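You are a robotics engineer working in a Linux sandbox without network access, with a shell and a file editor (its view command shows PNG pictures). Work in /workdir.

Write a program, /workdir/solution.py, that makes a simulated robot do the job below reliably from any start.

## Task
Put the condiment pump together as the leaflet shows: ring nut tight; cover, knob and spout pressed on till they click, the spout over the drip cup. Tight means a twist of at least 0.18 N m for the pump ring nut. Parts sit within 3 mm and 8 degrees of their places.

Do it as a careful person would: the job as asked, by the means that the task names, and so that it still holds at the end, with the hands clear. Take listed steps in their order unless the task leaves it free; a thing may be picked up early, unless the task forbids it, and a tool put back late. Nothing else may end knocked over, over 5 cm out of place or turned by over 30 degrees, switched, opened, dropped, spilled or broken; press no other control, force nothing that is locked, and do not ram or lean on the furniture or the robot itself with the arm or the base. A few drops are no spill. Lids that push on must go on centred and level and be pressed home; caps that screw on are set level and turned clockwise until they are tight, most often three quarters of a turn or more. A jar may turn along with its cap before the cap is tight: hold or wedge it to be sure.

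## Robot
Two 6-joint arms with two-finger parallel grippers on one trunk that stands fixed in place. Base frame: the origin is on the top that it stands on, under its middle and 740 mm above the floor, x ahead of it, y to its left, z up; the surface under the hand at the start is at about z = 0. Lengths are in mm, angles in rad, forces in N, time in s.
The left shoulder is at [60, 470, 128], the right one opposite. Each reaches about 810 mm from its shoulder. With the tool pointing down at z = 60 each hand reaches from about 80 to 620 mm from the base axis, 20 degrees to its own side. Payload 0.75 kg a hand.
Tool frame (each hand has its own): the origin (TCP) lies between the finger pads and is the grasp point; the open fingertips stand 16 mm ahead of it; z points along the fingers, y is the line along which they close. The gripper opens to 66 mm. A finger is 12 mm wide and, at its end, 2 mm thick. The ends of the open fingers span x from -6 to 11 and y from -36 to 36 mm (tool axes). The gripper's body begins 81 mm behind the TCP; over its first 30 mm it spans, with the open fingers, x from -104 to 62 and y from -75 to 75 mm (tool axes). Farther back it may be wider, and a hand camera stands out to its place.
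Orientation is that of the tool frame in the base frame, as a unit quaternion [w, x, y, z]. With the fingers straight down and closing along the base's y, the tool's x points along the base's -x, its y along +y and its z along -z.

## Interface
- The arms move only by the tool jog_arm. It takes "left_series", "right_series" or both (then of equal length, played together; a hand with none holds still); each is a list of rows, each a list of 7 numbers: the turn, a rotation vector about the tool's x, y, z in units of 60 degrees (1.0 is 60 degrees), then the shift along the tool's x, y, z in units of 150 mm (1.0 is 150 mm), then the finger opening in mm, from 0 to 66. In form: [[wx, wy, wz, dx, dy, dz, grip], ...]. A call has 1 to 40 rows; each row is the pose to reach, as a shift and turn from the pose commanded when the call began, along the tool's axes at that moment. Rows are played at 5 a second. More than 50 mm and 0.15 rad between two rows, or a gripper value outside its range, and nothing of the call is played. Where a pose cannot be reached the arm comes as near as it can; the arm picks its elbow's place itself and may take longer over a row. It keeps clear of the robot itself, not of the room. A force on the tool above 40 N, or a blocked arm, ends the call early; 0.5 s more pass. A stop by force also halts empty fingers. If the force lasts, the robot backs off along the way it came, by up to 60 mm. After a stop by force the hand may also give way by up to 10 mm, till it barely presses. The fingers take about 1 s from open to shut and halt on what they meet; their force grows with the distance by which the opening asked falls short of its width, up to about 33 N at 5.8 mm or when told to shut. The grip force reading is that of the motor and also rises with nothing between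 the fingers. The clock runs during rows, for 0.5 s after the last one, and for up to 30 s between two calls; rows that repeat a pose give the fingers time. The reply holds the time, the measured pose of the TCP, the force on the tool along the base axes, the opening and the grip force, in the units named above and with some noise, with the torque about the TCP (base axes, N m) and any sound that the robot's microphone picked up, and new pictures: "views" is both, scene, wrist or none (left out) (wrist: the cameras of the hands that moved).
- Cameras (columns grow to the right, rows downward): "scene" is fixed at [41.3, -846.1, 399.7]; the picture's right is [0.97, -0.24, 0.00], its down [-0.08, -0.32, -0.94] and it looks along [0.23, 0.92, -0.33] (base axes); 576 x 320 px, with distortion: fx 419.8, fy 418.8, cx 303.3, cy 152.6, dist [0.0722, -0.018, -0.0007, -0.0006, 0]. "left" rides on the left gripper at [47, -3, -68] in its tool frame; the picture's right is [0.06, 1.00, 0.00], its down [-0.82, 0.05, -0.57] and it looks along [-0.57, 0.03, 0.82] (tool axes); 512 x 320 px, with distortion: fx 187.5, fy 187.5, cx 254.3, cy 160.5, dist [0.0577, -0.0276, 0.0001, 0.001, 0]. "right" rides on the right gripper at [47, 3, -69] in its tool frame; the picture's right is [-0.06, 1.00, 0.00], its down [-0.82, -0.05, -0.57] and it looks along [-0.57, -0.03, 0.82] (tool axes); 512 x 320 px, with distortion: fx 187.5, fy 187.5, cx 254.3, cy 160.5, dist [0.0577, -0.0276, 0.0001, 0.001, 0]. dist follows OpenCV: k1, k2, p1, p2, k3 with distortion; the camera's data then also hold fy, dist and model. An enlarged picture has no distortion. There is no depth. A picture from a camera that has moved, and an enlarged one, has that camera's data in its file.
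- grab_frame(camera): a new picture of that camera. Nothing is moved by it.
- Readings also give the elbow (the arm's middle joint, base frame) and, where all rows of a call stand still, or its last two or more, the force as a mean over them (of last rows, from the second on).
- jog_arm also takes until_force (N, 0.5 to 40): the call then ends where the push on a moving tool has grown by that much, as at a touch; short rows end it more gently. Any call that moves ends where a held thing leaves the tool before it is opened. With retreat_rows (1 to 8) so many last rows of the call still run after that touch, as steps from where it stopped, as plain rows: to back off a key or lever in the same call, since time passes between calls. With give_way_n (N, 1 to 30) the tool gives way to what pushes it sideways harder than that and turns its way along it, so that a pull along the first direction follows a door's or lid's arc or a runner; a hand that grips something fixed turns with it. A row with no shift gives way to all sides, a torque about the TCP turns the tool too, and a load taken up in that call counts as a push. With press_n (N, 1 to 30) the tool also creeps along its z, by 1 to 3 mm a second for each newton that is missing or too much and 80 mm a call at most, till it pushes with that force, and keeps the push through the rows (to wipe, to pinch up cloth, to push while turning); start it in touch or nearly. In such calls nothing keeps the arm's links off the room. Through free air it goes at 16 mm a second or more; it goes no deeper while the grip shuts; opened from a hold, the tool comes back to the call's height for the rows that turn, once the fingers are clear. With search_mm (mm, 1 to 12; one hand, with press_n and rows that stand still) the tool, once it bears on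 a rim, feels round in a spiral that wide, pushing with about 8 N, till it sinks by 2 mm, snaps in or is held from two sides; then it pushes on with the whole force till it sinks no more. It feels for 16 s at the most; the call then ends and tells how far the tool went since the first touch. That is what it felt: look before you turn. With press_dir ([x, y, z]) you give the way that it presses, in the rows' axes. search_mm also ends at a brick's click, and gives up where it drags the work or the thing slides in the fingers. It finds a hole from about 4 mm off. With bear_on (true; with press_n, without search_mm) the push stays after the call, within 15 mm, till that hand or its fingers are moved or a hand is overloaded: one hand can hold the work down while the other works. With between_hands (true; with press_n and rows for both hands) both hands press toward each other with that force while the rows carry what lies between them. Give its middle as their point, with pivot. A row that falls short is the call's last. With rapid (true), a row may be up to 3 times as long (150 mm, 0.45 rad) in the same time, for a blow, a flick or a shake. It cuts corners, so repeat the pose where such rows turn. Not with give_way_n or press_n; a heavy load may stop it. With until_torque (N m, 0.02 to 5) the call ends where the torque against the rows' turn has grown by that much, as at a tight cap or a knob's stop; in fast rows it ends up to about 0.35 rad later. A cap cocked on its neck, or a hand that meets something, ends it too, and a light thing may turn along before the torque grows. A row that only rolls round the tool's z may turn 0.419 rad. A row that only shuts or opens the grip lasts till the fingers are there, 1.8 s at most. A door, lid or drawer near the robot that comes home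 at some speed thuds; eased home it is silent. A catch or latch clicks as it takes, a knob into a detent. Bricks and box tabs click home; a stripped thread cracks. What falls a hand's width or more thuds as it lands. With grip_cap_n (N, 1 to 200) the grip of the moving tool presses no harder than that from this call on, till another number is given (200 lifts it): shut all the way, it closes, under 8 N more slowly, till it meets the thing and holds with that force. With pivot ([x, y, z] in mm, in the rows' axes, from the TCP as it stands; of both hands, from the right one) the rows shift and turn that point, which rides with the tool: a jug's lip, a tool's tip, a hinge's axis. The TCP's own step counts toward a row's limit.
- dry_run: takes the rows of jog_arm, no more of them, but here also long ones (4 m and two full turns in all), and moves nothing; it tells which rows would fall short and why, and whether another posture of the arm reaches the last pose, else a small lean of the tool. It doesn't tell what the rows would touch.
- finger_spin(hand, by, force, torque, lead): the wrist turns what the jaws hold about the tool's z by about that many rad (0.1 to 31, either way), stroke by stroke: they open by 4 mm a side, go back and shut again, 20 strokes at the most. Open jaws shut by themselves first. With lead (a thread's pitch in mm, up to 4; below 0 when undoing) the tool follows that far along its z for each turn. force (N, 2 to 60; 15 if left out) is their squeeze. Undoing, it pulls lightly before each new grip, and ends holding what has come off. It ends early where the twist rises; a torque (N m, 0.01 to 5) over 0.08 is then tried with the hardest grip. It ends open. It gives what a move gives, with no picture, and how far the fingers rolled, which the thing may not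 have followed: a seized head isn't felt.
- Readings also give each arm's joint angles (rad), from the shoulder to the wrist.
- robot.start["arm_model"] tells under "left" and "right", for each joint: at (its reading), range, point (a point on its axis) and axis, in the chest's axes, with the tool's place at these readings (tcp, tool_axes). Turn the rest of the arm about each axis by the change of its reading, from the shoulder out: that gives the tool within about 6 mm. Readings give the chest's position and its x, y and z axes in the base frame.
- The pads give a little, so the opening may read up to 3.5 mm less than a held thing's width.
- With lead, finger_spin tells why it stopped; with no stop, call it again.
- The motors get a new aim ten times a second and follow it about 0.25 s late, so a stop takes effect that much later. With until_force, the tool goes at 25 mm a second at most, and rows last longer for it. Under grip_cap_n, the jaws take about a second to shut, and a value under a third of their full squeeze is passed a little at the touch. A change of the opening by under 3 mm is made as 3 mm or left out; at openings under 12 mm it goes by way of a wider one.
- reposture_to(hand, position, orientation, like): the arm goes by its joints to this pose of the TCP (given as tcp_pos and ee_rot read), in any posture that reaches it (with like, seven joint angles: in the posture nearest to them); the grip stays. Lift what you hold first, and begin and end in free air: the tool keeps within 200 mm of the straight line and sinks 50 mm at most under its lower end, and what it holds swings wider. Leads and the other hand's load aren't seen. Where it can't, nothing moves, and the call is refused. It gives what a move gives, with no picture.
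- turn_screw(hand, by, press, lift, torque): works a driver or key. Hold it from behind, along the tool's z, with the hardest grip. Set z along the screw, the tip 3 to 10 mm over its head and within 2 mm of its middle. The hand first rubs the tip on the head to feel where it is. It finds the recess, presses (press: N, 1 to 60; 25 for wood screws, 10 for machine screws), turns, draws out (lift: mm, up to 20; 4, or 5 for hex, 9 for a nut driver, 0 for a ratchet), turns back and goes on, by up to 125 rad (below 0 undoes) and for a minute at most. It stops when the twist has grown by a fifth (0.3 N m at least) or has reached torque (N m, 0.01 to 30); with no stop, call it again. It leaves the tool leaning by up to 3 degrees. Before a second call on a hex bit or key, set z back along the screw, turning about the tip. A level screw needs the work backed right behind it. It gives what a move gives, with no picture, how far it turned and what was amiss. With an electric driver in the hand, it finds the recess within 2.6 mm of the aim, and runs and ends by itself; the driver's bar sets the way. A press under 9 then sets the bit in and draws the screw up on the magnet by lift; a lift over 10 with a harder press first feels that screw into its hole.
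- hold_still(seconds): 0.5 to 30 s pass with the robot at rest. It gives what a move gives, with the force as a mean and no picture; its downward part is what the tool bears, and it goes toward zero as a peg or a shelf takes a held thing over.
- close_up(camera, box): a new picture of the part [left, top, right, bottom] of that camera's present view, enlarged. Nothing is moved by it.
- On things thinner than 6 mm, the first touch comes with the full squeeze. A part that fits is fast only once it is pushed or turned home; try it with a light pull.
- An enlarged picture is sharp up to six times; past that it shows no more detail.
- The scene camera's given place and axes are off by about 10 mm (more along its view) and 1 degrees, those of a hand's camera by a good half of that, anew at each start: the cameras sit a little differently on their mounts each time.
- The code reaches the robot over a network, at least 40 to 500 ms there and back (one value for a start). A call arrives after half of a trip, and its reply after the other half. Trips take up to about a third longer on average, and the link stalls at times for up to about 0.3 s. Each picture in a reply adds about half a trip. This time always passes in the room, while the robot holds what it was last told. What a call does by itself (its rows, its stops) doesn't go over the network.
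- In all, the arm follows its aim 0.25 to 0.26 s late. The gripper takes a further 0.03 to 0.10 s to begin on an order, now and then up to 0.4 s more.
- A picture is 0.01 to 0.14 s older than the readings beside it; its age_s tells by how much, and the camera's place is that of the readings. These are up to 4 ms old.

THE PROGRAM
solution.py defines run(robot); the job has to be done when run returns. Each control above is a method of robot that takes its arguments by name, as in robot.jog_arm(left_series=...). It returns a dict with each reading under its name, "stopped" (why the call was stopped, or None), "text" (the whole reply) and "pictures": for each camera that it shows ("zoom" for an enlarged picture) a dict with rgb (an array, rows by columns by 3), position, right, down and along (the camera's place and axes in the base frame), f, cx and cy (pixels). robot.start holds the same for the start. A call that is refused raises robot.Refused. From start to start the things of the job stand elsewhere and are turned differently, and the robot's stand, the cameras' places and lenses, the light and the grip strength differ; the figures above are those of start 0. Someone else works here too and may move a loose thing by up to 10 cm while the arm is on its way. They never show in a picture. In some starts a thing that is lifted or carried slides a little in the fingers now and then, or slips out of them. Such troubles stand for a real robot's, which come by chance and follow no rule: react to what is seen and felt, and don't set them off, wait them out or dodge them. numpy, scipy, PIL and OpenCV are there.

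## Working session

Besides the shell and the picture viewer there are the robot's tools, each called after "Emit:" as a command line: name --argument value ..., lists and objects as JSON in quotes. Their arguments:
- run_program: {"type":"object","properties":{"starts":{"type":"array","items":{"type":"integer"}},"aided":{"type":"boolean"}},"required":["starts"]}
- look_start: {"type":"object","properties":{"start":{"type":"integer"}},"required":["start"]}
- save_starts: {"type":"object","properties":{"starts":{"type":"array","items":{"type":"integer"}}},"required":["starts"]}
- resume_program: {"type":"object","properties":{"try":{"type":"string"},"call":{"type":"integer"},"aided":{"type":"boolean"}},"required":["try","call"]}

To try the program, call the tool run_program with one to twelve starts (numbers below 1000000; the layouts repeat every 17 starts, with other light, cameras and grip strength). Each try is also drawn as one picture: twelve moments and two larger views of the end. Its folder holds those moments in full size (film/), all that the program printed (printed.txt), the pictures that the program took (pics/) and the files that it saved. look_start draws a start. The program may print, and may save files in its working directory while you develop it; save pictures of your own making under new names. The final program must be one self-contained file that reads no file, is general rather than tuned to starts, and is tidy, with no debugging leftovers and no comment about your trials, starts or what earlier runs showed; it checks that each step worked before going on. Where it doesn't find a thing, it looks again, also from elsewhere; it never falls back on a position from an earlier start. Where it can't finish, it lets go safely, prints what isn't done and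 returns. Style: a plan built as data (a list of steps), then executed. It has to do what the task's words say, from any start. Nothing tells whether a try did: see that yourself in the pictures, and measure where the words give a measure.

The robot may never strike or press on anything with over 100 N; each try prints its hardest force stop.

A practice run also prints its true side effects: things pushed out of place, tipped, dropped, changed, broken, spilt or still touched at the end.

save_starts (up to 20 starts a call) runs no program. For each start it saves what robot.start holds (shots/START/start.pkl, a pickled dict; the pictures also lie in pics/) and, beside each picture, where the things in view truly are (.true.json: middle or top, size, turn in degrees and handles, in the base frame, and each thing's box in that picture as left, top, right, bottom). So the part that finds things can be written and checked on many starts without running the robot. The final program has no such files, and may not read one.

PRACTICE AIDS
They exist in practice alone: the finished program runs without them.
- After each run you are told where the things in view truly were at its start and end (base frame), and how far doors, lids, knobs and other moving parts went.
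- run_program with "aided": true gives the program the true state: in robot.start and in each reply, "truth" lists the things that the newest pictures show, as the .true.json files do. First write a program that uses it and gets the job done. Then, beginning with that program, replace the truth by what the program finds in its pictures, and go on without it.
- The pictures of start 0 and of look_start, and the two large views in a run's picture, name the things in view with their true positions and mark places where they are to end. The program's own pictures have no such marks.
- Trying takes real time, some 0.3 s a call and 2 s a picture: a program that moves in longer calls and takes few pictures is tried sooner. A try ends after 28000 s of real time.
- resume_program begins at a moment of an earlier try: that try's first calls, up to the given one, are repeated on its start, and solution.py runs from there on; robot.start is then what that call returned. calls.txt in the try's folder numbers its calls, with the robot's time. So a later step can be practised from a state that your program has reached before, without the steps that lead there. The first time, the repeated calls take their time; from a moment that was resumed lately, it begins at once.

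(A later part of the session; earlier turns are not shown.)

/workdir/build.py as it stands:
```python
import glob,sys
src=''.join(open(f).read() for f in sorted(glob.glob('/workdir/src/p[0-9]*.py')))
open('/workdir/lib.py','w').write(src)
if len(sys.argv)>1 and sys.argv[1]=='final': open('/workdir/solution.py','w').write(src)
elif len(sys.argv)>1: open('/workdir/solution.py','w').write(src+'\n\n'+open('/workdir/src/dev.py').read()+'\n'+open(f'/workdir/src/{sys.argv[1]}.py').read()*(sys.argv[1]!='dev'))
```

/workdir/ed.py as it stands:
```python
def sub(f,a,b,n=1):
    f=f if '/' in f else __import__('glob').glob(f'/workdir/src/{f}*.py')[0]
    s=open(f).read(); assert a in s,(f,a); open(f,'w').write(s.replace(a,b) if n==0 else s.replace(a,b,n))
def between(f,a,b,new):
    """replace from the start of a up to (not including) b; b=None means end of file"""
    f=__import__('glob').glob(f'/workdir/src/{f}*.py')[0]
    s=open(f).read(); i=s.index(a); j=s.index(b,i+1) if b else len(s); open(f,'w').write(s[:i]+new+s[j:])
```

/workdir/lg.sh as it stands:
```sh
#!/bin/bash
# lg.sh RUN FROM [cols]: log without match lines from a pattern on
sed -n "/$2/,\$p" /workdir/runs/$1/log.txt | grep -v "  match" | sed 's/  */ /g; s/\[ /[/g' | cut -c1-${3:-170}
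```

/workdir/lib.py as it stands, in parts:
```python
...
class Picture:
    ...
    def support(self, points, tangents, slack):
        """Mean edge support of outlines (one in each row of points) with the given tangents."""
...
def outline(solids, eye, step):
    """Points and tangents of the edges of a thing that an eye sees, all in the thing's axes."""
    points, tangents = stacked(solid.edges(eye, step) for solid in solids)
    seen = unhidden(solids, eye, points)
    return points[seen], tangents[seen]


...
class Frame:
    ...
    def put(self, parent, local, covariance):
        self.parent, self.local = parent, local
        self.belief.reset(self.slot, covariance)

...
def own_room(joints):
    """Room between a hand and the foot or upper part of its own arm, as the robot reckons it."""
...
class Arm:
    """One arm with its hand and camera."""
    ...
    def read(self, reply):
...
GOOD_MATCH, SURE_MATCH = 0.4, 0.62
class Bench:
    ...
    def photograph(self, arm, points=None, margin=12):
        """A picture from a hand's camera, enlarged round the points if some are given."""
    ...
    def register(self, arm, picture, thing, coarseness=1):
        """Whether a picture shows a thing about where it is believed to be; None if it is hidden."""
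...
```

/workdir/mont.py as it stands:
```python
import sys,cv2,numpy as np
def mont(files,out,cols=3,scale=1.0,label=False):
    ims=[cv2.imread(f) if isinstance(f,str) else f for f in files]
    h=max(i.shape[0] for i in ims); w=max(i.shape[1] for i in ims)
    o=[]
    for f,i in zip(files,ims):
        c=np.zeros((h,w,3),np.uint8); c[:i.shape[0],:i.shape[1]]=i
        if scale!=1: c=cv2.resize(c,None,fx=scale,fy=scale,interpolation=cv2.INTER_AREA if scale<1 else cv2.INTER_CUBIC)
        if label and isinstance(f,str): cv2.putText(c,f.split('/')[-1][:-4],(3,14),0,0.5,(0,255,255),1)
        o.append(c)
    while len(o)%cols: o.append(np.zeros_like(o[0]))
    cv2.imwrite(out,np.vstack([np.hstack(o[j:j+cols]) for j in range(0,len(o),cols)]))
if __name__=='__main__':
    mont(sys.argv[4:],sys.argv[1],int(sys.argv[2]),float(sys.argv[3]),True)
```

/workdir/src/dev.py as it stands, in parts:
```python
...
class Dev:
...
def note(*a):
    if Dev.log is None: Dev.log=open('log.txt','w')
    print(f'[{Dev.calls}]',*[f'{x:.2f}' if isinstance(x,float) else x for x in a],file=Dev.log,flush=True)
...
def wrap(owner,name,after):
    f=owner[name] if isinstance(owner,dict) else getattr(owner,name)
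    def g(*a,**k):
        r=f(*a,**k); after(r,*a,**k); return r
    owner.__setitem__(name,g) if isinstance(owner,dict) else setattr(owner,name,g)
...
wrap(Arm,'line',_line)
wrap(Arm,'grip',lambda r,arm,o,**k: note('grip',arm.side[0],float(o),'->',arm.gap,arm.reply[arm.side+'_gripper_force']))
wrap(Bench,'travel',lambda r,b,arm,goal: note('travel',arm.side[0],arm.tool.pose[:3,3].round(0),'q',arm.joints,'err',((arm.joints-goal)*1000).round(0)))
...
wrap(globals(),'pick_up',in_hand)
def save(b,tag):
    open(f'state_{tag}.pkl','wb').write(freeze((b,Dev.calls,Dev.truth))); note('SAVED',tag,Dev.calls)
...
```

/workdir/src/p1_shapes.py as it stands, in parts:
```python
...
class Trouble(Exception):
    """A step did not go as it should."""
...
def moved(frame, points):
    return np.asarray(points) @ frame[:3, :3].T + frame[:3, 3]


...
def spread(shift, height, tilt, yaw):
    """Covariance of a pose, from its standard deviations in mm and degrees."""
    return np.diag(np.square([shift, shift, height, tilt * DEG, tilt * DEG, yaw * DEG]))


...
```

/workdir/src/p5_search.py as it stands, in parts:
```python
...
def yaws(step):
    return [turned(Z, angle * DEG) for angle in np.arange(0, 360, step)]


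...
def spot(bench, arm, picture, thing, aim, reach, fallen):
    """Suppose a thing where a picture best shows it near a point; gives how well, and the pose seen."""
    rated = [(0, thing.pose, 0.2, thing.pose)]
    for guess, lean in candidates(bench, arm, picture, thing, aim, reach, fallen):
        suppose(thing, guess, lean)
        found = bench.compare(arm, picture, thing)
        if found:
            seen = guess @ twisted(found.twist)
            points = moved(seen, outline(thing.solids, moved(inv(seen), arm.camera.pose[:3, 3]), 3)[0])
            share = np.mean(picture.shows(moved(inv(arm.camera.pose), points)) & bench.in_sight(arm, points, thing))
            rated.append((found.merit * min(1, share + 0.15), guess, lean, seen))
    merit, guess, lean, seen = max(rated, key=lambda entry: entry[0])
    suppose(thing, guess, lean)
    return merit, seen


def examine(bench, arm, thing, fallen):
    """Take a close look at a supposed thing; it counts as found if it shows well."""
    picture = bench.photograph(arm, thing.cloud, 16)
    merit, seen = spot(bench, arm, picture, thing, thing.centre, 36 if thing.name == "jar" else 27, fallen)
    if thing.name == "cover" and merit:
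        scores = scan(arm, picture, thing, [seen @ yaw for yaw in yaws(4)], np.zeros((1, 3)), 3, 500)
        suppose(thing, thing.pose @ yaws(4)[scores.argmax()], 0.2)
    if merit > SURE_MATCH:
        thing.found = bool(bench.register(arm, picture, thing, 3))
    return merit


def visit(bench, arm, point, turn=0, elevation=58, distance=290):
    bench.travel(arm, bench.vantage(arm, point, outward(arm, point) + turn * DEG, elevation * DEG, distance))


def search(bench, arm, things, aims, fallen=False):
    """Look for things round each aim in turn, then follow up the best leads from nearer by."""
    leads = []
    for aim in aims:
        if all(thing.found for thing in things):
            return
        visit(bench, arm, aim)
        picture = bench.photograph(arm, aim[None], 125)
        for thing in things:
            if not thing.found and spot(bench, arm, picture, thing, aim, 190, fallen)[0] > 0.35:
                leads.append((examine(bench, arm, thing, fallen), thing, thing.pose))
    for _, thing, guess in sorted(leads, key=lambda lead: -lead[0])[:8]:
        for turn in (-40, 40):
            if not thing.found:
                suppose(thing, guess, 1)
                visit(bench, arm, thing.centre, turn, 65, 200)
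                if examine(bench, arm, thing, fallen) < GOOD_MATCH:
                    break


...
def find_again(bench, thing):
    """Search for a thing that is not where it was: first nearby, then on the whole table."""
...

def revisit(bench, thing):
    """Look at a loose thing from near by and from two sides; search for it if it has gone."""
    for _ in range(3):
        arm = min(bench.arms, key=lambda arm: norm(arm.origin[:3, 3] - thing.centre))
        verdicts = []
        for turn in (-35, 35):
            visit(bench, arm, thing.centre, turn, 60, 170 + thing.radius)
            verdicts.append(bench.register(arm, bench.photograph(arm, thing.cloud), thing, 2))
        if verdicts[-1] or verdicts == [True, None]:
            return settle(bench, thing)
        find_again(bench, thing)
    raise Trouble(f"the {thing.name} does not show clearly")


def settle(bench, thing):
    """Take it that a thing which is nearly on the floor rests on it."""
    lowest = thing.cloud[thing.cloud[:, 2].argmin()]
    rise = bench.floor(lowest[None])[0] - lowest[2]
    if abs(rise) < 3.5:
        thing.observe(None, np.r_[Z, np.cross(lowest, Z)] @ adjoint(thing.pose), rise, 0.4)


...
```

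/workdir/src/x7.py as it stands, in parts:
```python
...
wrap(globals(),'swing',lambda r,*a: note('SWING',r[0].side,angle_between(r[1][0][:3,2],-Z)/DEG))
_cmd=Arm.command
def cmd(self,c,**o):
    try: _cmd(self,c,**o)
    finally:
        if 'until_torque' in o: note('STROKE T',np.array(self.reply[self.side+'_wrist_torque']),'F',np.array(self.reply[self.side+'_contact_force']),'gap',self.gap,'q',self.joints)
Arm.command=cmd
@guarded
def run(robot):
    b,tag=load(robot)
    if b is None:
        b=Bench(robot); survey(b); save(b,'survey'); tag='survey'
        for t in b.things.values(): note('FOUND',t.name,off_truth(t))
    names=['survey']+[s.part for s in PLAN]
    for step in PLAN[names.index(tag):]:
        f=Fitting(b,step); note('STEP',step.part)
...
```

Emit:
run_program --starts '[4,6,2]' --aided true

```text
start 4: the program ran to its end; ended at 158 s after 88 calls; force stops 0; side effects: none; picture: runs/030_start4/film.png
truly, at the start (base frame, mm): pump jar middle [337.0, -45.0, 56.0], turned -79.0 degrees; pump barrel middle [451.0, 316.0, 62.0], turned 5.0 degrees; valve ball middle [204.0, 390.0, 11.0], turned -145.0 degrees; pump spring middle [287.0, 435.0, 32.0], turned 30.0 degrees; pump plunger middle [382.0, -220.0, 49.0], turned 90.0 degrees; portion collar middle [294.0, -261.0, 12.0], turned -153.0 degrees; drip cup middle [447.0, -402.0, 19.0], turned -31.0 degrees; pump cover middle [219.0, 290.0, 20.0], turned -90.0 degrees; pump ring nut middle [240.0, -196.0, 17.0], turned -48.0 degrees; pump knob middle [207.0, -327.0, 18.0], turned -2.0 degrees; pump spout middle [344.0, -369.0, 30.0], turned -110.0 degrees; condiment pump leaflet middle [597.0, 10.0, 133.0], turned -90.0 degrees; green drying tray middle [327.0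, -295.0, 8.0], turned -90.0 degrees; blue drying tray middle [327.0, 315.0, 15.0], turned -90.0 degrees
truly, at the end (base frame, mm): pump jar middle [337.0, -45.0, 56.0], turned -79.0 degrees; pump barrel middle [451.0, 316.0, 62.0], turned 5.0 degrees; valve ball middle [204.0, 390.0, 11.0], turned -145.0 degrees; pump spring middle [287.0, 435.0, 32.0], turned 30.0 degrees; pump plunger middle [382.0, -220.0, 49.0], turned 90.0 degrees; portion collar middle [294.0, -261.0, 12.0], turned -153.0 degrees; drip cup middle [447.0, -402.0, 19.0], turned -31.0 degrees; pump cover middle [219.0, 290.0, 20.0], turned -90.0 degrees; pump ring nut middle [240.0, -196.0, 17.0], turned -48.0 degrees; pump knob middle [207.0, -327.0, 18.0], turned -2.0 degrees; pump spout middle [344.0, -369.0, 30.0], turned -110.0 degrees; green drying tray middle [327.0, -295.0, 8.0], turned -90.0 degrees; blue drying tray middle [327.0, 315.0, 15.0], turned -90.0 degrees
EXC Stopped('the left arm was stopped: out of reach')
end 88 75

start 6: the program ran to its end; ended at 844 s after 440 calls; force stops 0; side effects: pump nut is still touched; picture: runs/030_start6/film.png
truly, at the start (base frame, mm): pump jar middle [339.0, 11.0, 56.0], turned -58.0 degrees; pump barrel middle [352.0, 331.0, 62.0], turned 121.0 degrees; valve ball middle [267.0, 443.0, 11.0], turned 54.0 degrees; pump spring middle [353.0, 278.0, 32.0], turned -39.0 degrees; pump plunger middle [382.0, -220.0, 49.0], turned 90.0 degrees; portion collar middle [312.0, -220.0, 12.0], turned 90.0 degrees; drip cup middle [309.0, -278.0, 19.0], turned 44.0 degrees; pump cover middle [223.0, 270.0, 20.0], turned 118.0 degrees; pump ring nut middle [237.0, -220.0, 17.0], turned -90.0 degrees; pump knob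 middle [74.0, -274.0, 14.0], turned 50.0 degrees; pump spout middle [344.0, -369.0, 30.0], turned -110.0 degrees; green drying tray middle [327.0, -295.0, 8.0], turned -90.0 degrees; condiment pump leaflet middle [597.0, 10.0, 133.0], turned -90.0 degrees; blue drying tray middle [327.0, 315.0, 15.0], turned -90.0 degrees
truly, at the end (base frame, mm): pump jar middle [339.0, 10.0, 56.0], turned -58.0 degrees; pump barrel middle [369.0, 28.0, 89.0], turned 67.0 degrees; valve ball middle [369.0, 28.0, 41.0], turned 80.0 degrees; pump plunger middle [369.0, 28.0, 153.0], turned 90.0 degrees; portion collar middle [312.0, -220.0, 12.0], turned 90.0 degrees; drip cup middle [309.0, -278.0, 19.0], turned 44.0 degrees; pump cover middle [369.0, 29.0, 120.0], turned -59.0 degrees; pump ring nut middle [369.0, 29.0, 148.0], turned 170.0 degrees; pump knob middle [74.0, -274.0, 14.0], turned 50.0 degrees; pump spout middle [344.0, -369.0, 30.0], turned -110.0 degrees; condiment pump leaflet middle [597.0, 10.0, 133.0], turned -90.0 degrees; green drying tray middle [327.0, -295.0, 8.0], turned -90.0 degrees; blue drying tray middle [327.0, 315.0, 15.0], turned -90.0 degrees
EXC TypeError('<lambda>() takes 3 positional arguments but 4 were given')
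end 440 406

start 2: the program ran to its end; ended at 926 s after 442 calls; force stops 0; side effects: pump nut is still touched; picture: runs/030_start2/film.png
truly, at the start (base frame, mm): pump jar middle [328.0, 14.0, 56.0], turned -99.0 degrees; pump barrel middle [433.0, 417.0, 62.0], turned 41.0 degrees; valve ball middle [138.0, 314.0, 7.0], turned -171.0 degrees; pump spring middle [392.0, 263.0, 32.0], turned 41.0 degrees; pump plunger middle [382.0, -220.0, 49.0], turned 90.0 degrees; portion collar middle [466.0, -213.0, 12.0], turned 138.0 degrees; drip cup middle [296.0, -271.0, 19.0], turned -40.0 degrees; pump cover middle [242.0, 282.0, 20.0], turned 65.0 degrees; pump ring nut middle [274.0, -184.0, 17.0], turned -128.0 degrees; pump knob middle [97.0, -270.0, 14.0], turned 50.0 degrees; pump spout middle [344.0, -369.0, 30.0], turned -110.0 degrees; condiment pump leaflet middle [597.0, 10.0, 133.0], turned -90.0 degrees; green drying tray middle [327.0, -295.0, 8.0], turned -90.0 degrees; blue drying tray middle [327.0, 315.0, 15.0], turned -90.0 degrees
truly, at the end (base frame, mm): pump jar middle [328.0, 14.0, 56.0], turned -99.0 degrees; pump barrel middle [363.0, 8.0, 90.0], turned -44.0 degrees; valve ball middle [363.0, 8.0, 42.0], turned -31.0 degrees; pump spring middle [363.0, 8.0, 82.0], turned 20.0 degrees; pump plunger middle [363.0, 8.0, 154.0], turned 95.0 degrees; portion collar middle [466.0, -213.0, 12.0], turned 138.0 degrees; drip cup middle [296.0, -271.0, 19.0], turned -40.0 degrees; pump cover middle [363.0, 8.0, 121.0], turned -63.0 degrees; pump ring nut middle [363.0, 8.0, 149.0], turned -152.0 degrees; pump knob middle [97.0, -270.0, 14.0], turned 50.0 degrees; pump spout middle [345.0, -369.0, 30.0],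 turned -110.0 degrees; condiment pump leaflet middle [597.0, 10.0, 133.0], turned -90.0 degrees; green drying tray middle [327.0, -295.0, 8.0], turned -90.0 degrees; blue drying tray middle [327.0, 315.0, 15.0], turned -90.0 degrees
EXC TypeError('<lambda>() takes 3 positional arguments but 4 were given')
end 442 425
```

```bash
cd /workdir; tail -22 runs/030_start4/log.txt | cut -c1-170; tail -3 runs/030_start4/calls.txt | cut -c1-600; grep -E "FOUND|SOUND|STEP|TROUBLE|INHAND|SAVED|SWING|EXAMINE cover" runs/030_start2/log.txt | cut -c1-190; grep -E "SOUND|STEP|TROUBLE|INHAND|SAVED|SWING" runs/030_start6/log.txt | cut -c1-150
```

```text
    ~~~~~^^^^^^^^^^^^^^^^^
  File "solution.py", line 1205, in visit
    bench.travel(arm, bench.vantage(arm, point, outward(arm, point) + turn * DEG, elevation * DEG, distance))
    ~~~~~~~~~~~~^^^^^^^^^^^^^^^^^^^^^^^^^^^^^^^^^^^^^^^^^^^^^^^^^^^^^^^^^^^^^^^^^^^^^^^^^^^^^^^^^^^^^^^^^^^^^
  File "solution.py", line 1775, in g
    r=f(*a,**k); after(r,*a,**k); return r
  File "solution.py", line 956, in travel
    arm.follow(self.route(arm, goal))
    ~~~~~~~~~~^^^^^^^^^^^^^^^^^^^^^^^
  File "solution.py", line 1787, in follow
    q0,c0,est=self.joints,self.commanded,self.friction.estimates.copy(); r=_follow(self,path,speed,free)
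                                                                           ~~~~~~~^^^^^^^^^^^^^^^^^^^^^^
  File "solution.py", line 778, in follow
    self.command(commands[1:] + commands[-1:] * 2 + [path[-1] + self.lead(path[-1])], **options)
    ~~~~~~~~~~~~^^^^^^^^^^^^^^^^^^^^^^^^^^^^^^^^^^^^^^^^^^^^^^^^^^^^^^^^^^^^^^^^^^^^^^^^^^^^^^^^
  File "solution.py", line 1813, in cmd
    try: _cmd(self,c,**o)
         ~~~~^^^^^^^^^^^^
  File "solution.py", line 765, in command
    raise Stopped(f"the {self.side} arm was stopped: {self.reply['stopped'] or 'out of reach'}")
soldev.Stopped: the left arm was stopped: out of reach

86 154.7 s jog_arm
87 154.8 s close_up
88 157.9 s jog_arm
[85] EXAMINE cover 0.67 True est-truth [ 1.78  5.7  -0.14] truth [242.0, 282.0, 20.0] tilt 0 yaw 65.0 est tilt 0.0 yaw 30.6 age 0
[138] SAVED survey 138
[138] FOUND blue tray est-truth [-0.64  3.77  1.99] truth [327.0, 315.0, 15.0] tilt 0 yaw -90.0 est tilt 0.0 yaw 90.5 age 0
[138] FOUND green tray est-truth [2.22 0.42 1.99] truth [327.0, -295.0, 8.0] tilt 0 yaw -90.0 est tilt 0.0 yaw 90.0 age 0
[138] FOUND jar est-truth [2.16 3.08 5.92] truth [328.0, 14.0, 56.0] tilt 0 yaw -99.0 est tilt 0.1 yaw 261.4 age 0
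[138] FOUND cover est-truth [ 0.36  3.79 -0.12] truth [242.0, 282.0, 20.0] tilt 0 yaw 65.0 est tilt 0.0 yaw 29.9 age 0
[138] FOUND barrel est-truth [-2.93  5.87 -0.51] truth [433.0, 417.0, 62.0] tilt 0 yaw 41.0 est tilt 0.1 yaw 90.0 age 0
[138] FOUND ball est-truth [-0.57  2.08  0.47] truth [138.0, 314.0, 7.0] tilt 0 yaw -171.0 est tilt 0.0 yaw 90.0 age 0
[138] FOUND spring est-truth [-0.    5.46  0.17] truth [392.0, 263.0, 32.0] tilt 0 yaw 41.0 est tilt 0.0 yaw 90.0 age 0
[138] FOUND plunger est-truth [3.38 3.24 0.34] truth [382.0, -220.0, 49.0] tilt 0 yaw 90.0 est tilt 0.5 yaw 90.0 age 0
[138] FOUND nut est-truth [ 2.71  2.2  -0.53] truth [274.0, -184.0, 17.0] tilt 0 yaw -128.0 est tilt 0.1 yaw 90.0 age 0
[138] FOUND collar est-truth [3.54 3.47 0.09] truth [466.0, -213.0, 12.0] tilt 0 yaw 138.0 est tilt 0.0 yaw 90.0 age 0
[138] FOUND knob est-truth [ 3.87  0.27 -0.44] truth [97.0, -270.0, 14.0] tilt 0 yaw 50.0 est tilt 0.2 yaw 90.0 age 0
[138] FOUND cup est-truth [2.94 2.94 0.09] truth [296.0, -271.0, 19.0] tilt 0 yaw -40.0 est tilt 0.1 yaw 90.0 age 0
[138] FOUND spout est-truth [3.38 1.03 1.37] truth [344.0, -369.0, 30.0] tilt 9 yaw -110.0 est tilt 8.4 yaw 249.4 age 0
[138] STEP cover
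[161] INHAND cover left tilt 10.00 merit 22.88 spot [ 2.02 -0.02 10.4 ] axis.y -0.16 pitch -0.26
[188] SAVED cover 188
[188] STEP barrel
[217] INHAND barrel left tilt 30.00 merit 24.14 spot [ 2.41 -0.02 10.29] axis.y -0.17 pitch -0.07
[247] SAVED barrel 247
[247] STEP ball
[272] INHAND ball left tilt 20.00 merit 19.53 spot [ 5.9   0.02 13.13] axis.y 0.04 pitch -0.07
[285] SOUND ['heard: thud']
[286] SAVED ball 286
[286] STEP spring
[314] INHAND spring left tilt 20.00 merit 23.44 spot [2.23 0.09 9.12] axis.y -0.06 pitch -0.26
[343] SAVED spring 343
[343] STEP plunger
[364] INHAND plunger right tilt 30.00 merit 24.15 spot [ 3.16 -0.07 10.16] axis.y -0.56 pitch -0.13
[383] SAVED plunger 383
[383] STEP nut
[405] INHAND nut right tilt 30.00 merit 23.88 spot [2.3  0.   9.26] axis.y 0.02 pitch 0.15
[430] SWING left 12.00
[128] SAVED survey 128
[128] STEP cover
[151] INHAND cover left tilt 10.00 merit 22.67 spot [ 2.23 -0.04 10.87] axis.y -0.01 pitch -0.29
[181] SOUND ['heard: snap']
[188] SAVED cover 188
[188] STEP barrel
[215] INHAND barrel left tilt 30.00 merit 24.29 spot [ 2.18 -0.04  8.78] axis.y 0.21 pitch -0.05
[237] SAVED barrel 237
[237] STEP ball
[267] INHAND ball left tilt 10.00 merit 20.78 spot [ 5.63  0.03 13.94] axis.y -0.02 pitch -0.08
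[280] SOUND ['heard: thud']
[281] SAVED ball 281
[281] STEP spring
[312] INHAND spring left tilt 30.00 merit 23.64 spot [1.98 0.17 9.07] axis.y -0.33 pitch 0.07
[331] SAVED spring 331
[331] STEP plunger
[353] INHAND plunger right tilt 30.00 merit 24.02 spot [ 2.23 -0.04  9.29] axis.y 0.16 pitch 0.09
[377] SAVED plunger 377
[377] STEP nut
[400] INHAND nut right tilt 30.00 merit 23.85 spot [ 2.82  0.01 10.92] axis.y -0.14 pitch -0.05
[430] SWING left 6.00
```

```bash
cd /workdir && grep -E "^\[(7[5-9]|8[0-9])\]" runs/030_start4/log.txt | grep -v match | cut -c1-200; ls runs/030_start4/ runs/030_start4/pics | tail -12; ./lg.sh 030_start2 "INHAND cover" 190 | head -32; grep -E "match.*cover" runs/030_start2/log.txt | cut -c1-60 | head -20 | tr '\n' ';'
```

```text
[76] travel l [349. 283. 184.] q [-0.59 -1.54  1.72  0.03  1.18  0.03] err [ 14.   3.  -0. -19.  -4.  21.]
[78] EXAMINE barrel 0.40 False est-truth [ 3.44  2.65 -0.5 ] truth [451.0, 316.0, 62.0] tilt 0 yaw 5.0 est tilt 0.0 yaw 90.0 age 0
[79] travel l [329. 436. 183.] q [-0.15 -1.78  1.93  0.04  1.21  0.02] err [ 4.  5. -1. -7.  8.  5.]
[81] travel l [183. 447. 186.] q [-0.18 -2.35  2.22  0.03  1.48  0.09] err [21. -4. -1. -6. -1. 19.]
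[83] EXAMINE cover 0.75 True est-truth [ 0.   -0.05 -0.07] truth [219.0, 290.0, 20.0] tilt 0 yaw -90.0 est tilt 0.0 yaw -89.0 age 0
[84] EXAMINE barrel 0.39 False est-truth [-149.56  123.65   -0.5 ] truth [451.0, 316.0, 62.0] tilt 0 yaw 5.0 est tilt 0.0 yaw 90.0 age 0
[85] EXAMINE spring 0.75 True est-truth [-3.47  1.25  0.39] truth [287.0, 435.0, 32.0] tilt 0 yaw 30.0 est tilt 0.1 yaw 90.0 age 0
[86] travel l [213. 297. 185.] q [-0.89 -1.94  2.04  0.07  1.24 -0.01] err [-28.  -6.   4.  23.  -5. -31.]
[88] Traceback (most recent call last):
101_zoom.json
101_zoom.png
103_zoom.json
103_zoom.png
104_zoom.json
104_zoom.png
105_zoom.json
105_zoom.png
106_zoom.json
106_zoom.png
109_zoom.json
109_zoom.png
[161] INHAND cover left tilt 10.00 merit 22.88 spot [2.02 -0.02 10.4 ] axis.y -0.16 pitch -0.26
[164] travel l [362. 12. 157.] q [-0.97 -0.77 0.72 -0.07 1.46 0.18] err [-4. 7. -2. 3. 12. -10.]
[166] REL ['jar', 'cover'] cover [2.54 -0.48 18.54 -0.83 -0.62 0.14] [122.0, 156.0] 1 age 0 jar [364.25 11.63 -0.07] [-99.0, -63.0]
[167] line l to [364.1 11.6 153.5] err [2.03 -0.41 -1.92] rot [-0.24 -0.25 -0.01] F [9.5 -14.3 1.9] gap 37.20
[169] REL ['jar', 'cover'] cover [-2.46 0.08 12.72 0.07 0.24 -0.02] [117.0, 150.0] 0 age 0 jar [364.21 11.62 -0.07] [-99.0, -63.0]
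[170] line l to [364. 11.6 150.6] err [-0.64 -1.17 -0.98] rot [0.22 0.13 0.27] F [4.6 -6.9 -1.9] gap 37.20
[171] line l to [364. 11.6 150.6] err [0.55 1.24 1.73] rot [0.13 0.04 0.02] F [0.3 -0.4 -3.8] gap 37.20
[172] line l to [364. 11.6 150.6] err [-1.12 0.42 3.07] rot [-0.05 0.17 0.12] F [-0.6 0.9 -2.5] gap 37.20
[173] line l to [364. 11.6 150.6] err [0.04 -0.75 0.45] rot [-0.01 -0.16 -0.06] F [5.4 -8. -0.2] gap 37.20
[174] line l to [364. 11.6 140.6] err [0.32 0.54 -1.32] rot [-0.11 -0.09 -0.14] F [0.5 0.2 -4.5] gap 37.20
[176] REL ['jar', 'cover'] cover [-0.52 -0.42 0.92 0.06 0.12 0.12] [105.0, 138.0] 0 age 0 jar [364.08 11.63 -0.07] [-99.0, -63.0]
[177] push l [-0. -0. -8.] tcp [363.92 12.15 139.08] F [0.94 -1.48 9.22] T [-0.28 -0.05 0.01] lag [-1. 28. 31. 13. 2. -6.]
[178] push l [-0. -0. -12.] tcp [363.91 12.26 138.99] F [6.72 -9.78 16.58] T [0.07 0.09 -0.02] lag [-2. 36. 37. 15. 8. -5.]
[179] push l [-0. -0. -16.] tcp [363.72 12.37 138.73] F [7.25 -11.31 19.86] T [0.17 0.11 -0.02] lag [0. 45. 41. 14. 14. -7.]
[180] push l [-0. -0. -20.] tcp [363.1 13.39 136.06] F [6.49 -10.44 20.14] T [0.01 0.16 -0.11] lag [-1. 53. 41. 17. 19. -12.]
[181] push l [-0. -0. -24.] tcp [362.7 14.62 132.63] F [4.31 -7.8 22.91] T [-0.32 -0.12 -0.02] lag [0. 57. 51. 13. 18. -5.]
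[183] REL [] cover [1.38 -3.89 -5.89 -1.68 0.31 -0.67] [104.0, 138.0] 1 age 0 jar [364.08 11.63 -0.07] [-99.0, -62.0]
[184] push l [0. 0. 0.] tcp [362.9 14.42 133.82] F [7.19 -10.14 1.61] T [0.07 0.26 0. ] lag [-3. -3. 15. 8. -4. -5.]
[185] grip l 47.80 -> 48.30 0.00
[186] line l to [363.4 15. 164.3] err [-0.33 1.35 5.41] rot [-0.19 -0.43 -0.02] F [-5.1 8.3 -4.2] gap 48.30
[188] REL ['jar', 'cover'] cover [0.09 -0.41 0.69 0.15 -0.11 0.43] [105.0, 137.0] 0 age 0 jar [363.95 11.66 -0.05] [-99.0, -62.0]
[188] SAVED cover 188
[188] STEP barrel
[190] travel l [391. 463. 200.] q [0.06 -1.55 1.66 -0.17 1.32 0.77] err [9. -0. 8. -13. -7. 15.]
[193] travel l [379. 400. 202.] q [-0.29 -1.57 1.68 0.09 1.32 -0.85] err [-1. -5. 3. -1. -1. -4.]
[195] travel r [301. -92. 217.] q [1. -1.53 1.8 -0. 0.51 0.07] err [2. 5. 0. -9. -10. 8.]
[196] grip l 47.00 -> 48.30 0.00
[197] travel l [430. 420. 181.] q [-0.27 -1.59 1.86 0.31 0.86 -0.75] err [-0. 3. -2. -1. -7. -5.]
[198] line l to [428.2 421. 181.4] err [0.21 0.02 -0.05] rot [-0.02 -0.13 0.1 ] F [3.4 -0.4 0.8] gap 48.30
[200] line l to [428.2 420.9 148.3] err [-0.46 -1.07 -0.1 ] rot [0.03 0.28 0.24] F [0.6 -0.4 -0.3] gap 48.30
[202] line l to [428.2 420.9 148.3] err [0.53 -1.13 1.1 ] rot [0.3 -0.15 0.1 ] F [4.5 -0.4 -0.4] gap 48.30
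[204] line l to [428.2 420.9 126.3] err [-0.26 -1.06 0.94] rot [0.09 -0.1 0.18] F [1.3 -0.4 -0.8] gap 48.30
[78]   match 67 l cover q 0.23 n 183 tw [ 2.27 -2.75  0.71 -;[78]   match 68 l cover q 0.23 n 180 tw [ 1.4   0.59 -0.04  ;[78]   match 69 l cover q 0.19 n 233 tw [ 6.23  2.42 -0.01  ;[81]   match 80 l cover q 0.20 n 198 tw [-3.13 -0.7   0.04  ;[81]   match 81 l cover q 0.19 n 244 tw [-0.02 -0.12  0.59  ;[81]   match 82 l cover q 0.14 n 221 tw [ 1.67 -0.35  0.34 -;[84]   match 90 l cover q 0.65 n 131 tw [ 1.26 -1.18 -1.21  ;[84]   match 91 l cover q 0.63 n 130 tw [ 7.06 -6.95 -0.88  ;[84]   match 92 l cover q 0.21 n 212 tw [-0.78 -3.21  0.06  ;[85]   match 93 l cover q 0.81 n 223 tw [ 1.68 -1.37 -1.52  ;[85]   match 94 l cover q 0.81 n 222 tw [ 7.66 -7.32 -1.45  ;[85]   match 95 l cover q 0.81 n 222 tw [10.68  1.64 -1.51  ;[85]   match 96 l cover q 0.81 n 230 tw [ 2.01  0.79 -1.48  ;[141]   match 252 l cover q 0.73 n 356 tw [ 0.39 -0.97 -0.05;[144]   match 253 l cover q 0.71 n 357 tw [-0.04 -0.04  0.25;[151]   match 254 l cover q 0.74 n 289 tw [ 0.04 -0.47  0.27;[153]   match 255 l cover q 0.71 n 288 tw [-0.33 -0.19 -0.03;[155]   match 256 l cover q 0.66 n 290 tw [ 0.33 -0.03  0.21;[157]   match 257 l cover q 0.66 n 265 tw [ 0.18 -0.46 -0.09;[161]   match 258 l cover q 0.67 n 266 tw [-0.01  0.03 -0.02;
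```

```bash
cd /workdir && rm -f v/a.png; ls runs/030_start2/ov/ | grep -E "^00(96|93)|^025[234]"; python -c "
import mont,glob
d='runs/030_start2/ov/'; e='runs/030_start4/ov/'
fs=[glob.glob(d+n+'*')[0] for n in('0096','0252','0253','0254')]
import re
L=[l for l in open('runs/030_start4/log.txt') if l.startswith('[78]') and 'match' in l and 'barrel' in l]
print([l[:50] for l in L])
fs+=[glob.glob(e+'%04d*'%int(l.split()[2]))[0] for l in L[:2]]
mont.mont(fs,'v/a.png',2)"
```

```text
0093_l_cover.jpg
0096_l_cover.jpg
0252_l_cover.jpg
0253_l_cover.jpg
0254_l_cover.jpg
['[78]   match 74 l barrel q 0.72 n 82 tw [ 5.79  0.', '[78]   match 75 l barrel q 0.72 n 82 tw [-3.05  0.', '[78]   match 76 l barrel q 0.71 n 83 tw [13.87  0.']
```

View /workdir/v/a.png

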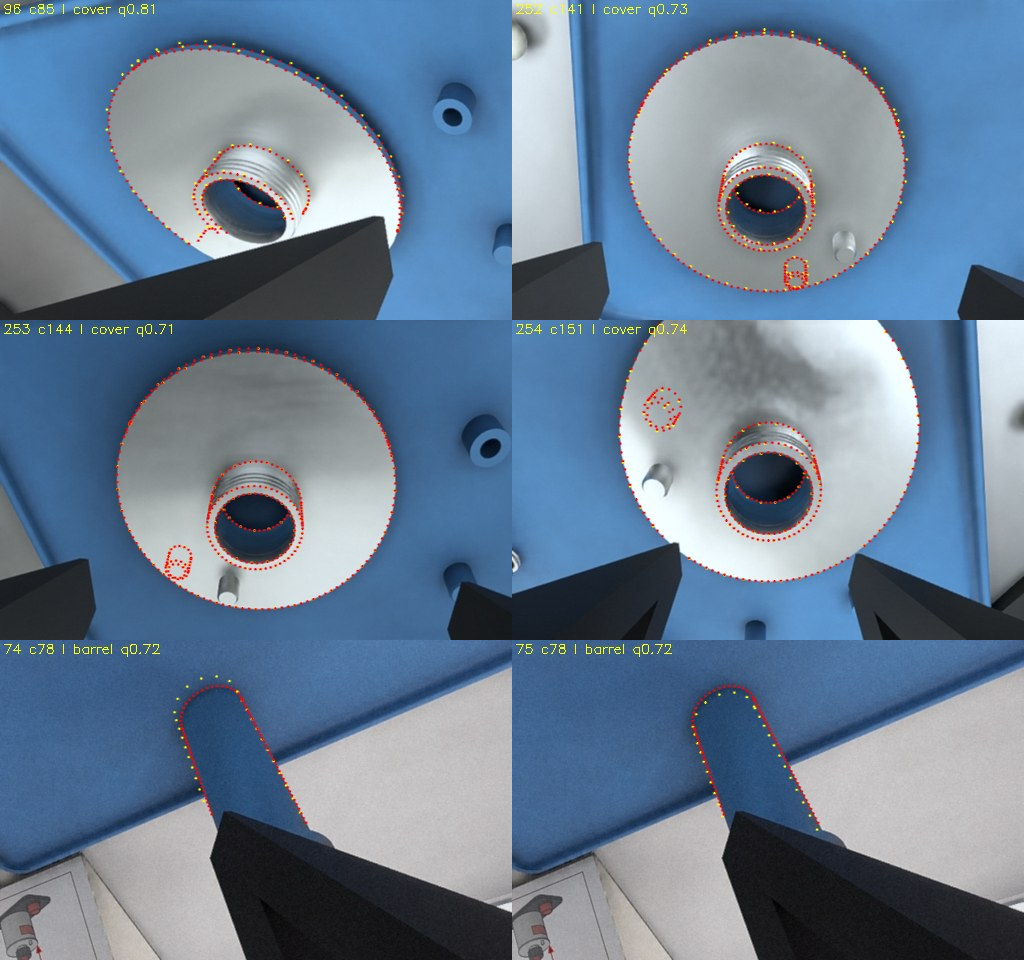

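```bash
cd /workdir && cat > /tmp/e.py <<'EOF'
from ed import *
between('p5','    if thing.name == "cover" and merit:','    if merit > SURE_MATCH','')
sub('p5','    merit, seen = spot(bench, arm, picture, thing, thing.centre,','    merit = spot(bench, arm, picture, thing, thing.centre,')
sub('p5','aim, 190, fallen)[0] > 0.35','aim, 190, fallen) > 0.35')
sub('p5','gives how well, and the pose seen."""\n    rated = [(0, thing.pose, 0.2, thing.pose)]','gives how well."""\n    rated = [(0, thing.pose, 0.2)]')
sub('p5','guess, lean, seen))','guess, lean))')
sub('p5','merit, guess, lean, seen = max','merit, guess, lean = max')
sub('p5','    return merit, seen\n','    return merit\n')
between('p5','def revisit(','def settle(','''def nipple_support(arm, picture, cover):
    """How well a picture shows the cover's nipple at each of 120 turns of the cover."""
    supports = []
    for yaw in yaws(3):
        view = inv(arm.camera.pose) @ cover.pose @ yaw
        points, tangents = outline(cover.solids[1:], inv(view)[:3, 3], 1)
        supports.append(picture.support(moved(view, points)[None], tangents @ view[:3, :3].T, 2)[0])
    return np.array(supports)


def revisit(bench, thing):
    """Look at a loose thing from near by and from two sides; search for it if it has gone."""
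    for _ in range(3):
        arm = min(bench.arms, key=lambda arm: norm(arm.origin[:3, 3] - thing.centre))
        verdicts, supports = [], 0
        for turn in (-35, 35):
            visit(bench, arm, thing.centre, turn, 60, 170 + thing.radius)
            picture = bench.photograph(arm, thing.cloud)
            verdicts.append(bench.register(arm, picture, thing, 2))
            if thing.name == "cover":
                supports += nipple_support(arm, picture, thing)
        if not (verdicts[-1] or verdicts == [True, None]):
            find_again(bench, thing)
            continue
        if thing.name == "cover":
            thing.put(None, thing.pose @ yaws(3)[supports.argmax()], spread(1, 0.3, 0.2, 3))
            bench.register(arm, picture, thing, 2)
        return settle(bench, thing)
    raise Trouble(f"the {thing.name} does not show clearly")


''')
sub('/workdir/src/dev.py',"wrap(Arm,'grip',lambda r,arm,o,**k:","wrap(Arm,'grip',lambda r,arm,o,*a,**k:")
s=open('/workdir/src/dev.py').read()
s=s.replace("def save(b,tag):","""_cmd=Arm.command
def command(self,c,**o):
    c0=self.commanded
    try: _cmd(self,c,**o)
    except Stopped:
        note('STOPTEXT',[l for l in self.reply['text'].split('\\n') if not l.startswith(('left_','right_','chest','time'))],'from',c0,'to',c[-1],'at',self.joints,'own',np.array([own_room(q) for q in c]).round(0))
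        Dev.stops.append(dict(side=self.side,c0=c0,c=np.array(c),at=self.joints,text=self.reply['text'],opening=self.opening,other=[self.reply[s+'_joint angles'] for s in('left','right')])); pickle.dump(Dev.stops,open('stops.pkl','wb'))
        raise
    finally:
        if 'until_torque' in o: note('STROKE T',np.array(self.reply[self.side+'_wrist_torque']),'F',np.array(self.reply[self.side+'_contact_force']),'gap',self.gap,'q',self.joints)
Arm.command=command; Dev.stops=[]
wrap(globals(),'nipple_support',lambda r,*a: note('NIPPLE',int(r.argmax()*3),float(r.max()),'second',float(np.roll(r,-r.argmax())[5:-5].max())))
def save(b,tag):""")
open('/workdir/src/dev.py','w').write(s)
between('x7','_cmd=Arm.command','@guarded','')
EOF
python /tmp/e.py; python build.py x7 && python -c "import solution"; echo "030_start6 plunger" > resume.txt; grep -n "cover\"" src/p5_search.py
```

```text
61:KEYED = ("jar", "cover", "spout")
63:STOCK = (("cover", "barrel", "spring", "ball"), ("plunger", "cup", "nut", "knob", "collar", "spout"))
84:    if fallen and thing.name not in ("jar", "cover", "ball"):
231:            if thing.name == "cover":
236:        if thing.name == "cover":
```

Emit:
run_program --starts '[4,2]' --aided true

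```text
start 4: the program ran to its end; ended at 157 s after 89 calls; force stops 0; side effects: none; picture: runs/031_start4/film.png
truly, at the start (base frame, mm): pump jar middle [337.0, -45.0, 56.0], turned -79.0 degrees; pump barrel middle [451.0, 316.0, 62.0], turned 5.0 degrees; valve ball middle [204.0, 390.0, 11.0], turned -145.0 degrees; pump spring middle [287.0, 435.0, 32.0], turned 30.0 degrees; pump plunger middle [382.0, -220.0, 49.0], turned 90.0 degrees; portion collar middle [294.0, -261.0, 12.0], turned -153.0 degrees; drip cup middle [447.0, -402.0, 19.0], turned -31.0 degrees; pump cover middle [219.0, 290.0, 20.0], turned -90.0 degrees; pump ring nut middle [240.0, -196.0, 17.0], turned -48.0 degrees; pump knob middle [207.0, -327.0, 18.0], turned -2.0 degrees; pump spout middle [344.0, -369.0, 30.0], turned -110.0 degrees; condiment pump leaflet middle [597.0, 10.0, 133.0], turned -90.0 degrees; green drying tray middle [327.0, -295.0, 8.0], turned -90.0 degrees; blue drying tray middle [327.0, 315.0, 15.0], turned -90.0 degrees
truly, at the end (base frame, mm): pump jar middle [337.0, -45.0, 56.0], turned -79.0 degrees; pump barrel middle [451.0, 316.0, 62.0], turned 5.0 degrees; valve ball middle [204.0, 390.0, 11.0], turned -145.0 degrees; pump spring middle [287.0, 435.0, 32.0], turned 30.0 degrees; pump plunger middle [382.0, -220.0, 49.0], turned 90.0 degrees; portion collar middle [294.0, -261.0, 12.0], turned -153.0 degrees; drip cup middle [447.0, -402.0, 19.0], turned -31.0 degrees; pump cover middle [219.0, 290.0, 20.0], turned -90.0 degrees; pump ring nut middle [240.0, -196.0, 17.0], turned -48.0 degrees; pump knob middle [207.0, -327.0, 18.0], turned -2.0 degrees; pump spout middle [344.0, -369.0, 30.0], turned -110.0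 degrees; green drying tray middle [327.0, -295.0, 8.0], turned -90.0 degrees; blue drying tray middle [327.0, 315.0, 15.0], turned -90.0 degrees
EXC Stopped('the left arm was stopped: out of reach')
end 89 79

start 2: the program ran to its end; ended at 211 s after 101 calls; force stops 0; side effects: none; picture: runs/031_start2/film.png
truly, at the start (base frame, mm): pump jar middle [328.0, 14.0, 56.0], turned -99.0 degrees; pump barrel middle [433.0, 417.0, 62.0], turned 41.0 degrees; valve ball middle [138.0, 314.0, 7.0], turned -171.0 degrees; pump spring middle [392.0, 263.0, 32.0], turned 41.0 degrees; pump plunger middle [382.0, -220.0, 49.0], turned 90.0 degrees; portion collar middle [466.0, -213.0, 12.0], turned 138.0 degrees; drip cup middle [296.0, -271.0, 19.0], turned -40.0 degrees; pump cover middle [242.0, 282.0, 20.0], turned 65.0 degrees; pump ring nut middle [274.0, -184.0, 17.0], turned -128.0 degrees; pump knob middle [97.0, -270.0, 14.0], turned 50.0 degrees; pump spout middle [344.0, -369.0, 30.0], turned -110.0 degrees; condiment pump leaflet middle [597.0, 10.0, 133.0], turned -90.0 degrees; green drying tray middle [327.0, -295.0, 8.0], turned -90.0 degrees; blue drying tray middle [327.0, 315.0, 15.0], turned -90.0 degrees
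truly, at the end (base frame, mm): pump jar middle [328.0, 14.0, 56.0], turned -99.0 degrees; pump barrel middle [433.0, 417.0, 62.0], turned 41.0 degrees; valve ball middle [138.0, 314.0, 7.0], turned -171.0 degrees; pump spring middle [392.0, 263.0, 32.0], turned 41.0 degrees; pump plunger middle [382.0, -220.0, 49.0], turned 90.0 degrees; portion collar middle [466.0, -213.0, 12.0], turned 138.0 degrees; drip cup middle [296.0, -271.0, 19.0], turned -40.0 degrees; pump cover middle [242.0, 282.0, 20.0], turned 65.0 degrees; pump ring nut middle [274.0, -184.0, 17.0], turned -128.0 degrees; pump knob middle [97.0, -270.0, 14.0], turned 50.0 degrees; pump spout middle [344.0, -369.0, 30.0], turned -110.0 degrees; green drying tray middle [327.0, -295.0, 8.0], turned -90.0 degrees; blue drying tray middle [327.0, 315.0, 15.0], turned -90.0 degrees
EXC Stopped('the left arm was stopped: out of reach')
end 101 98
```

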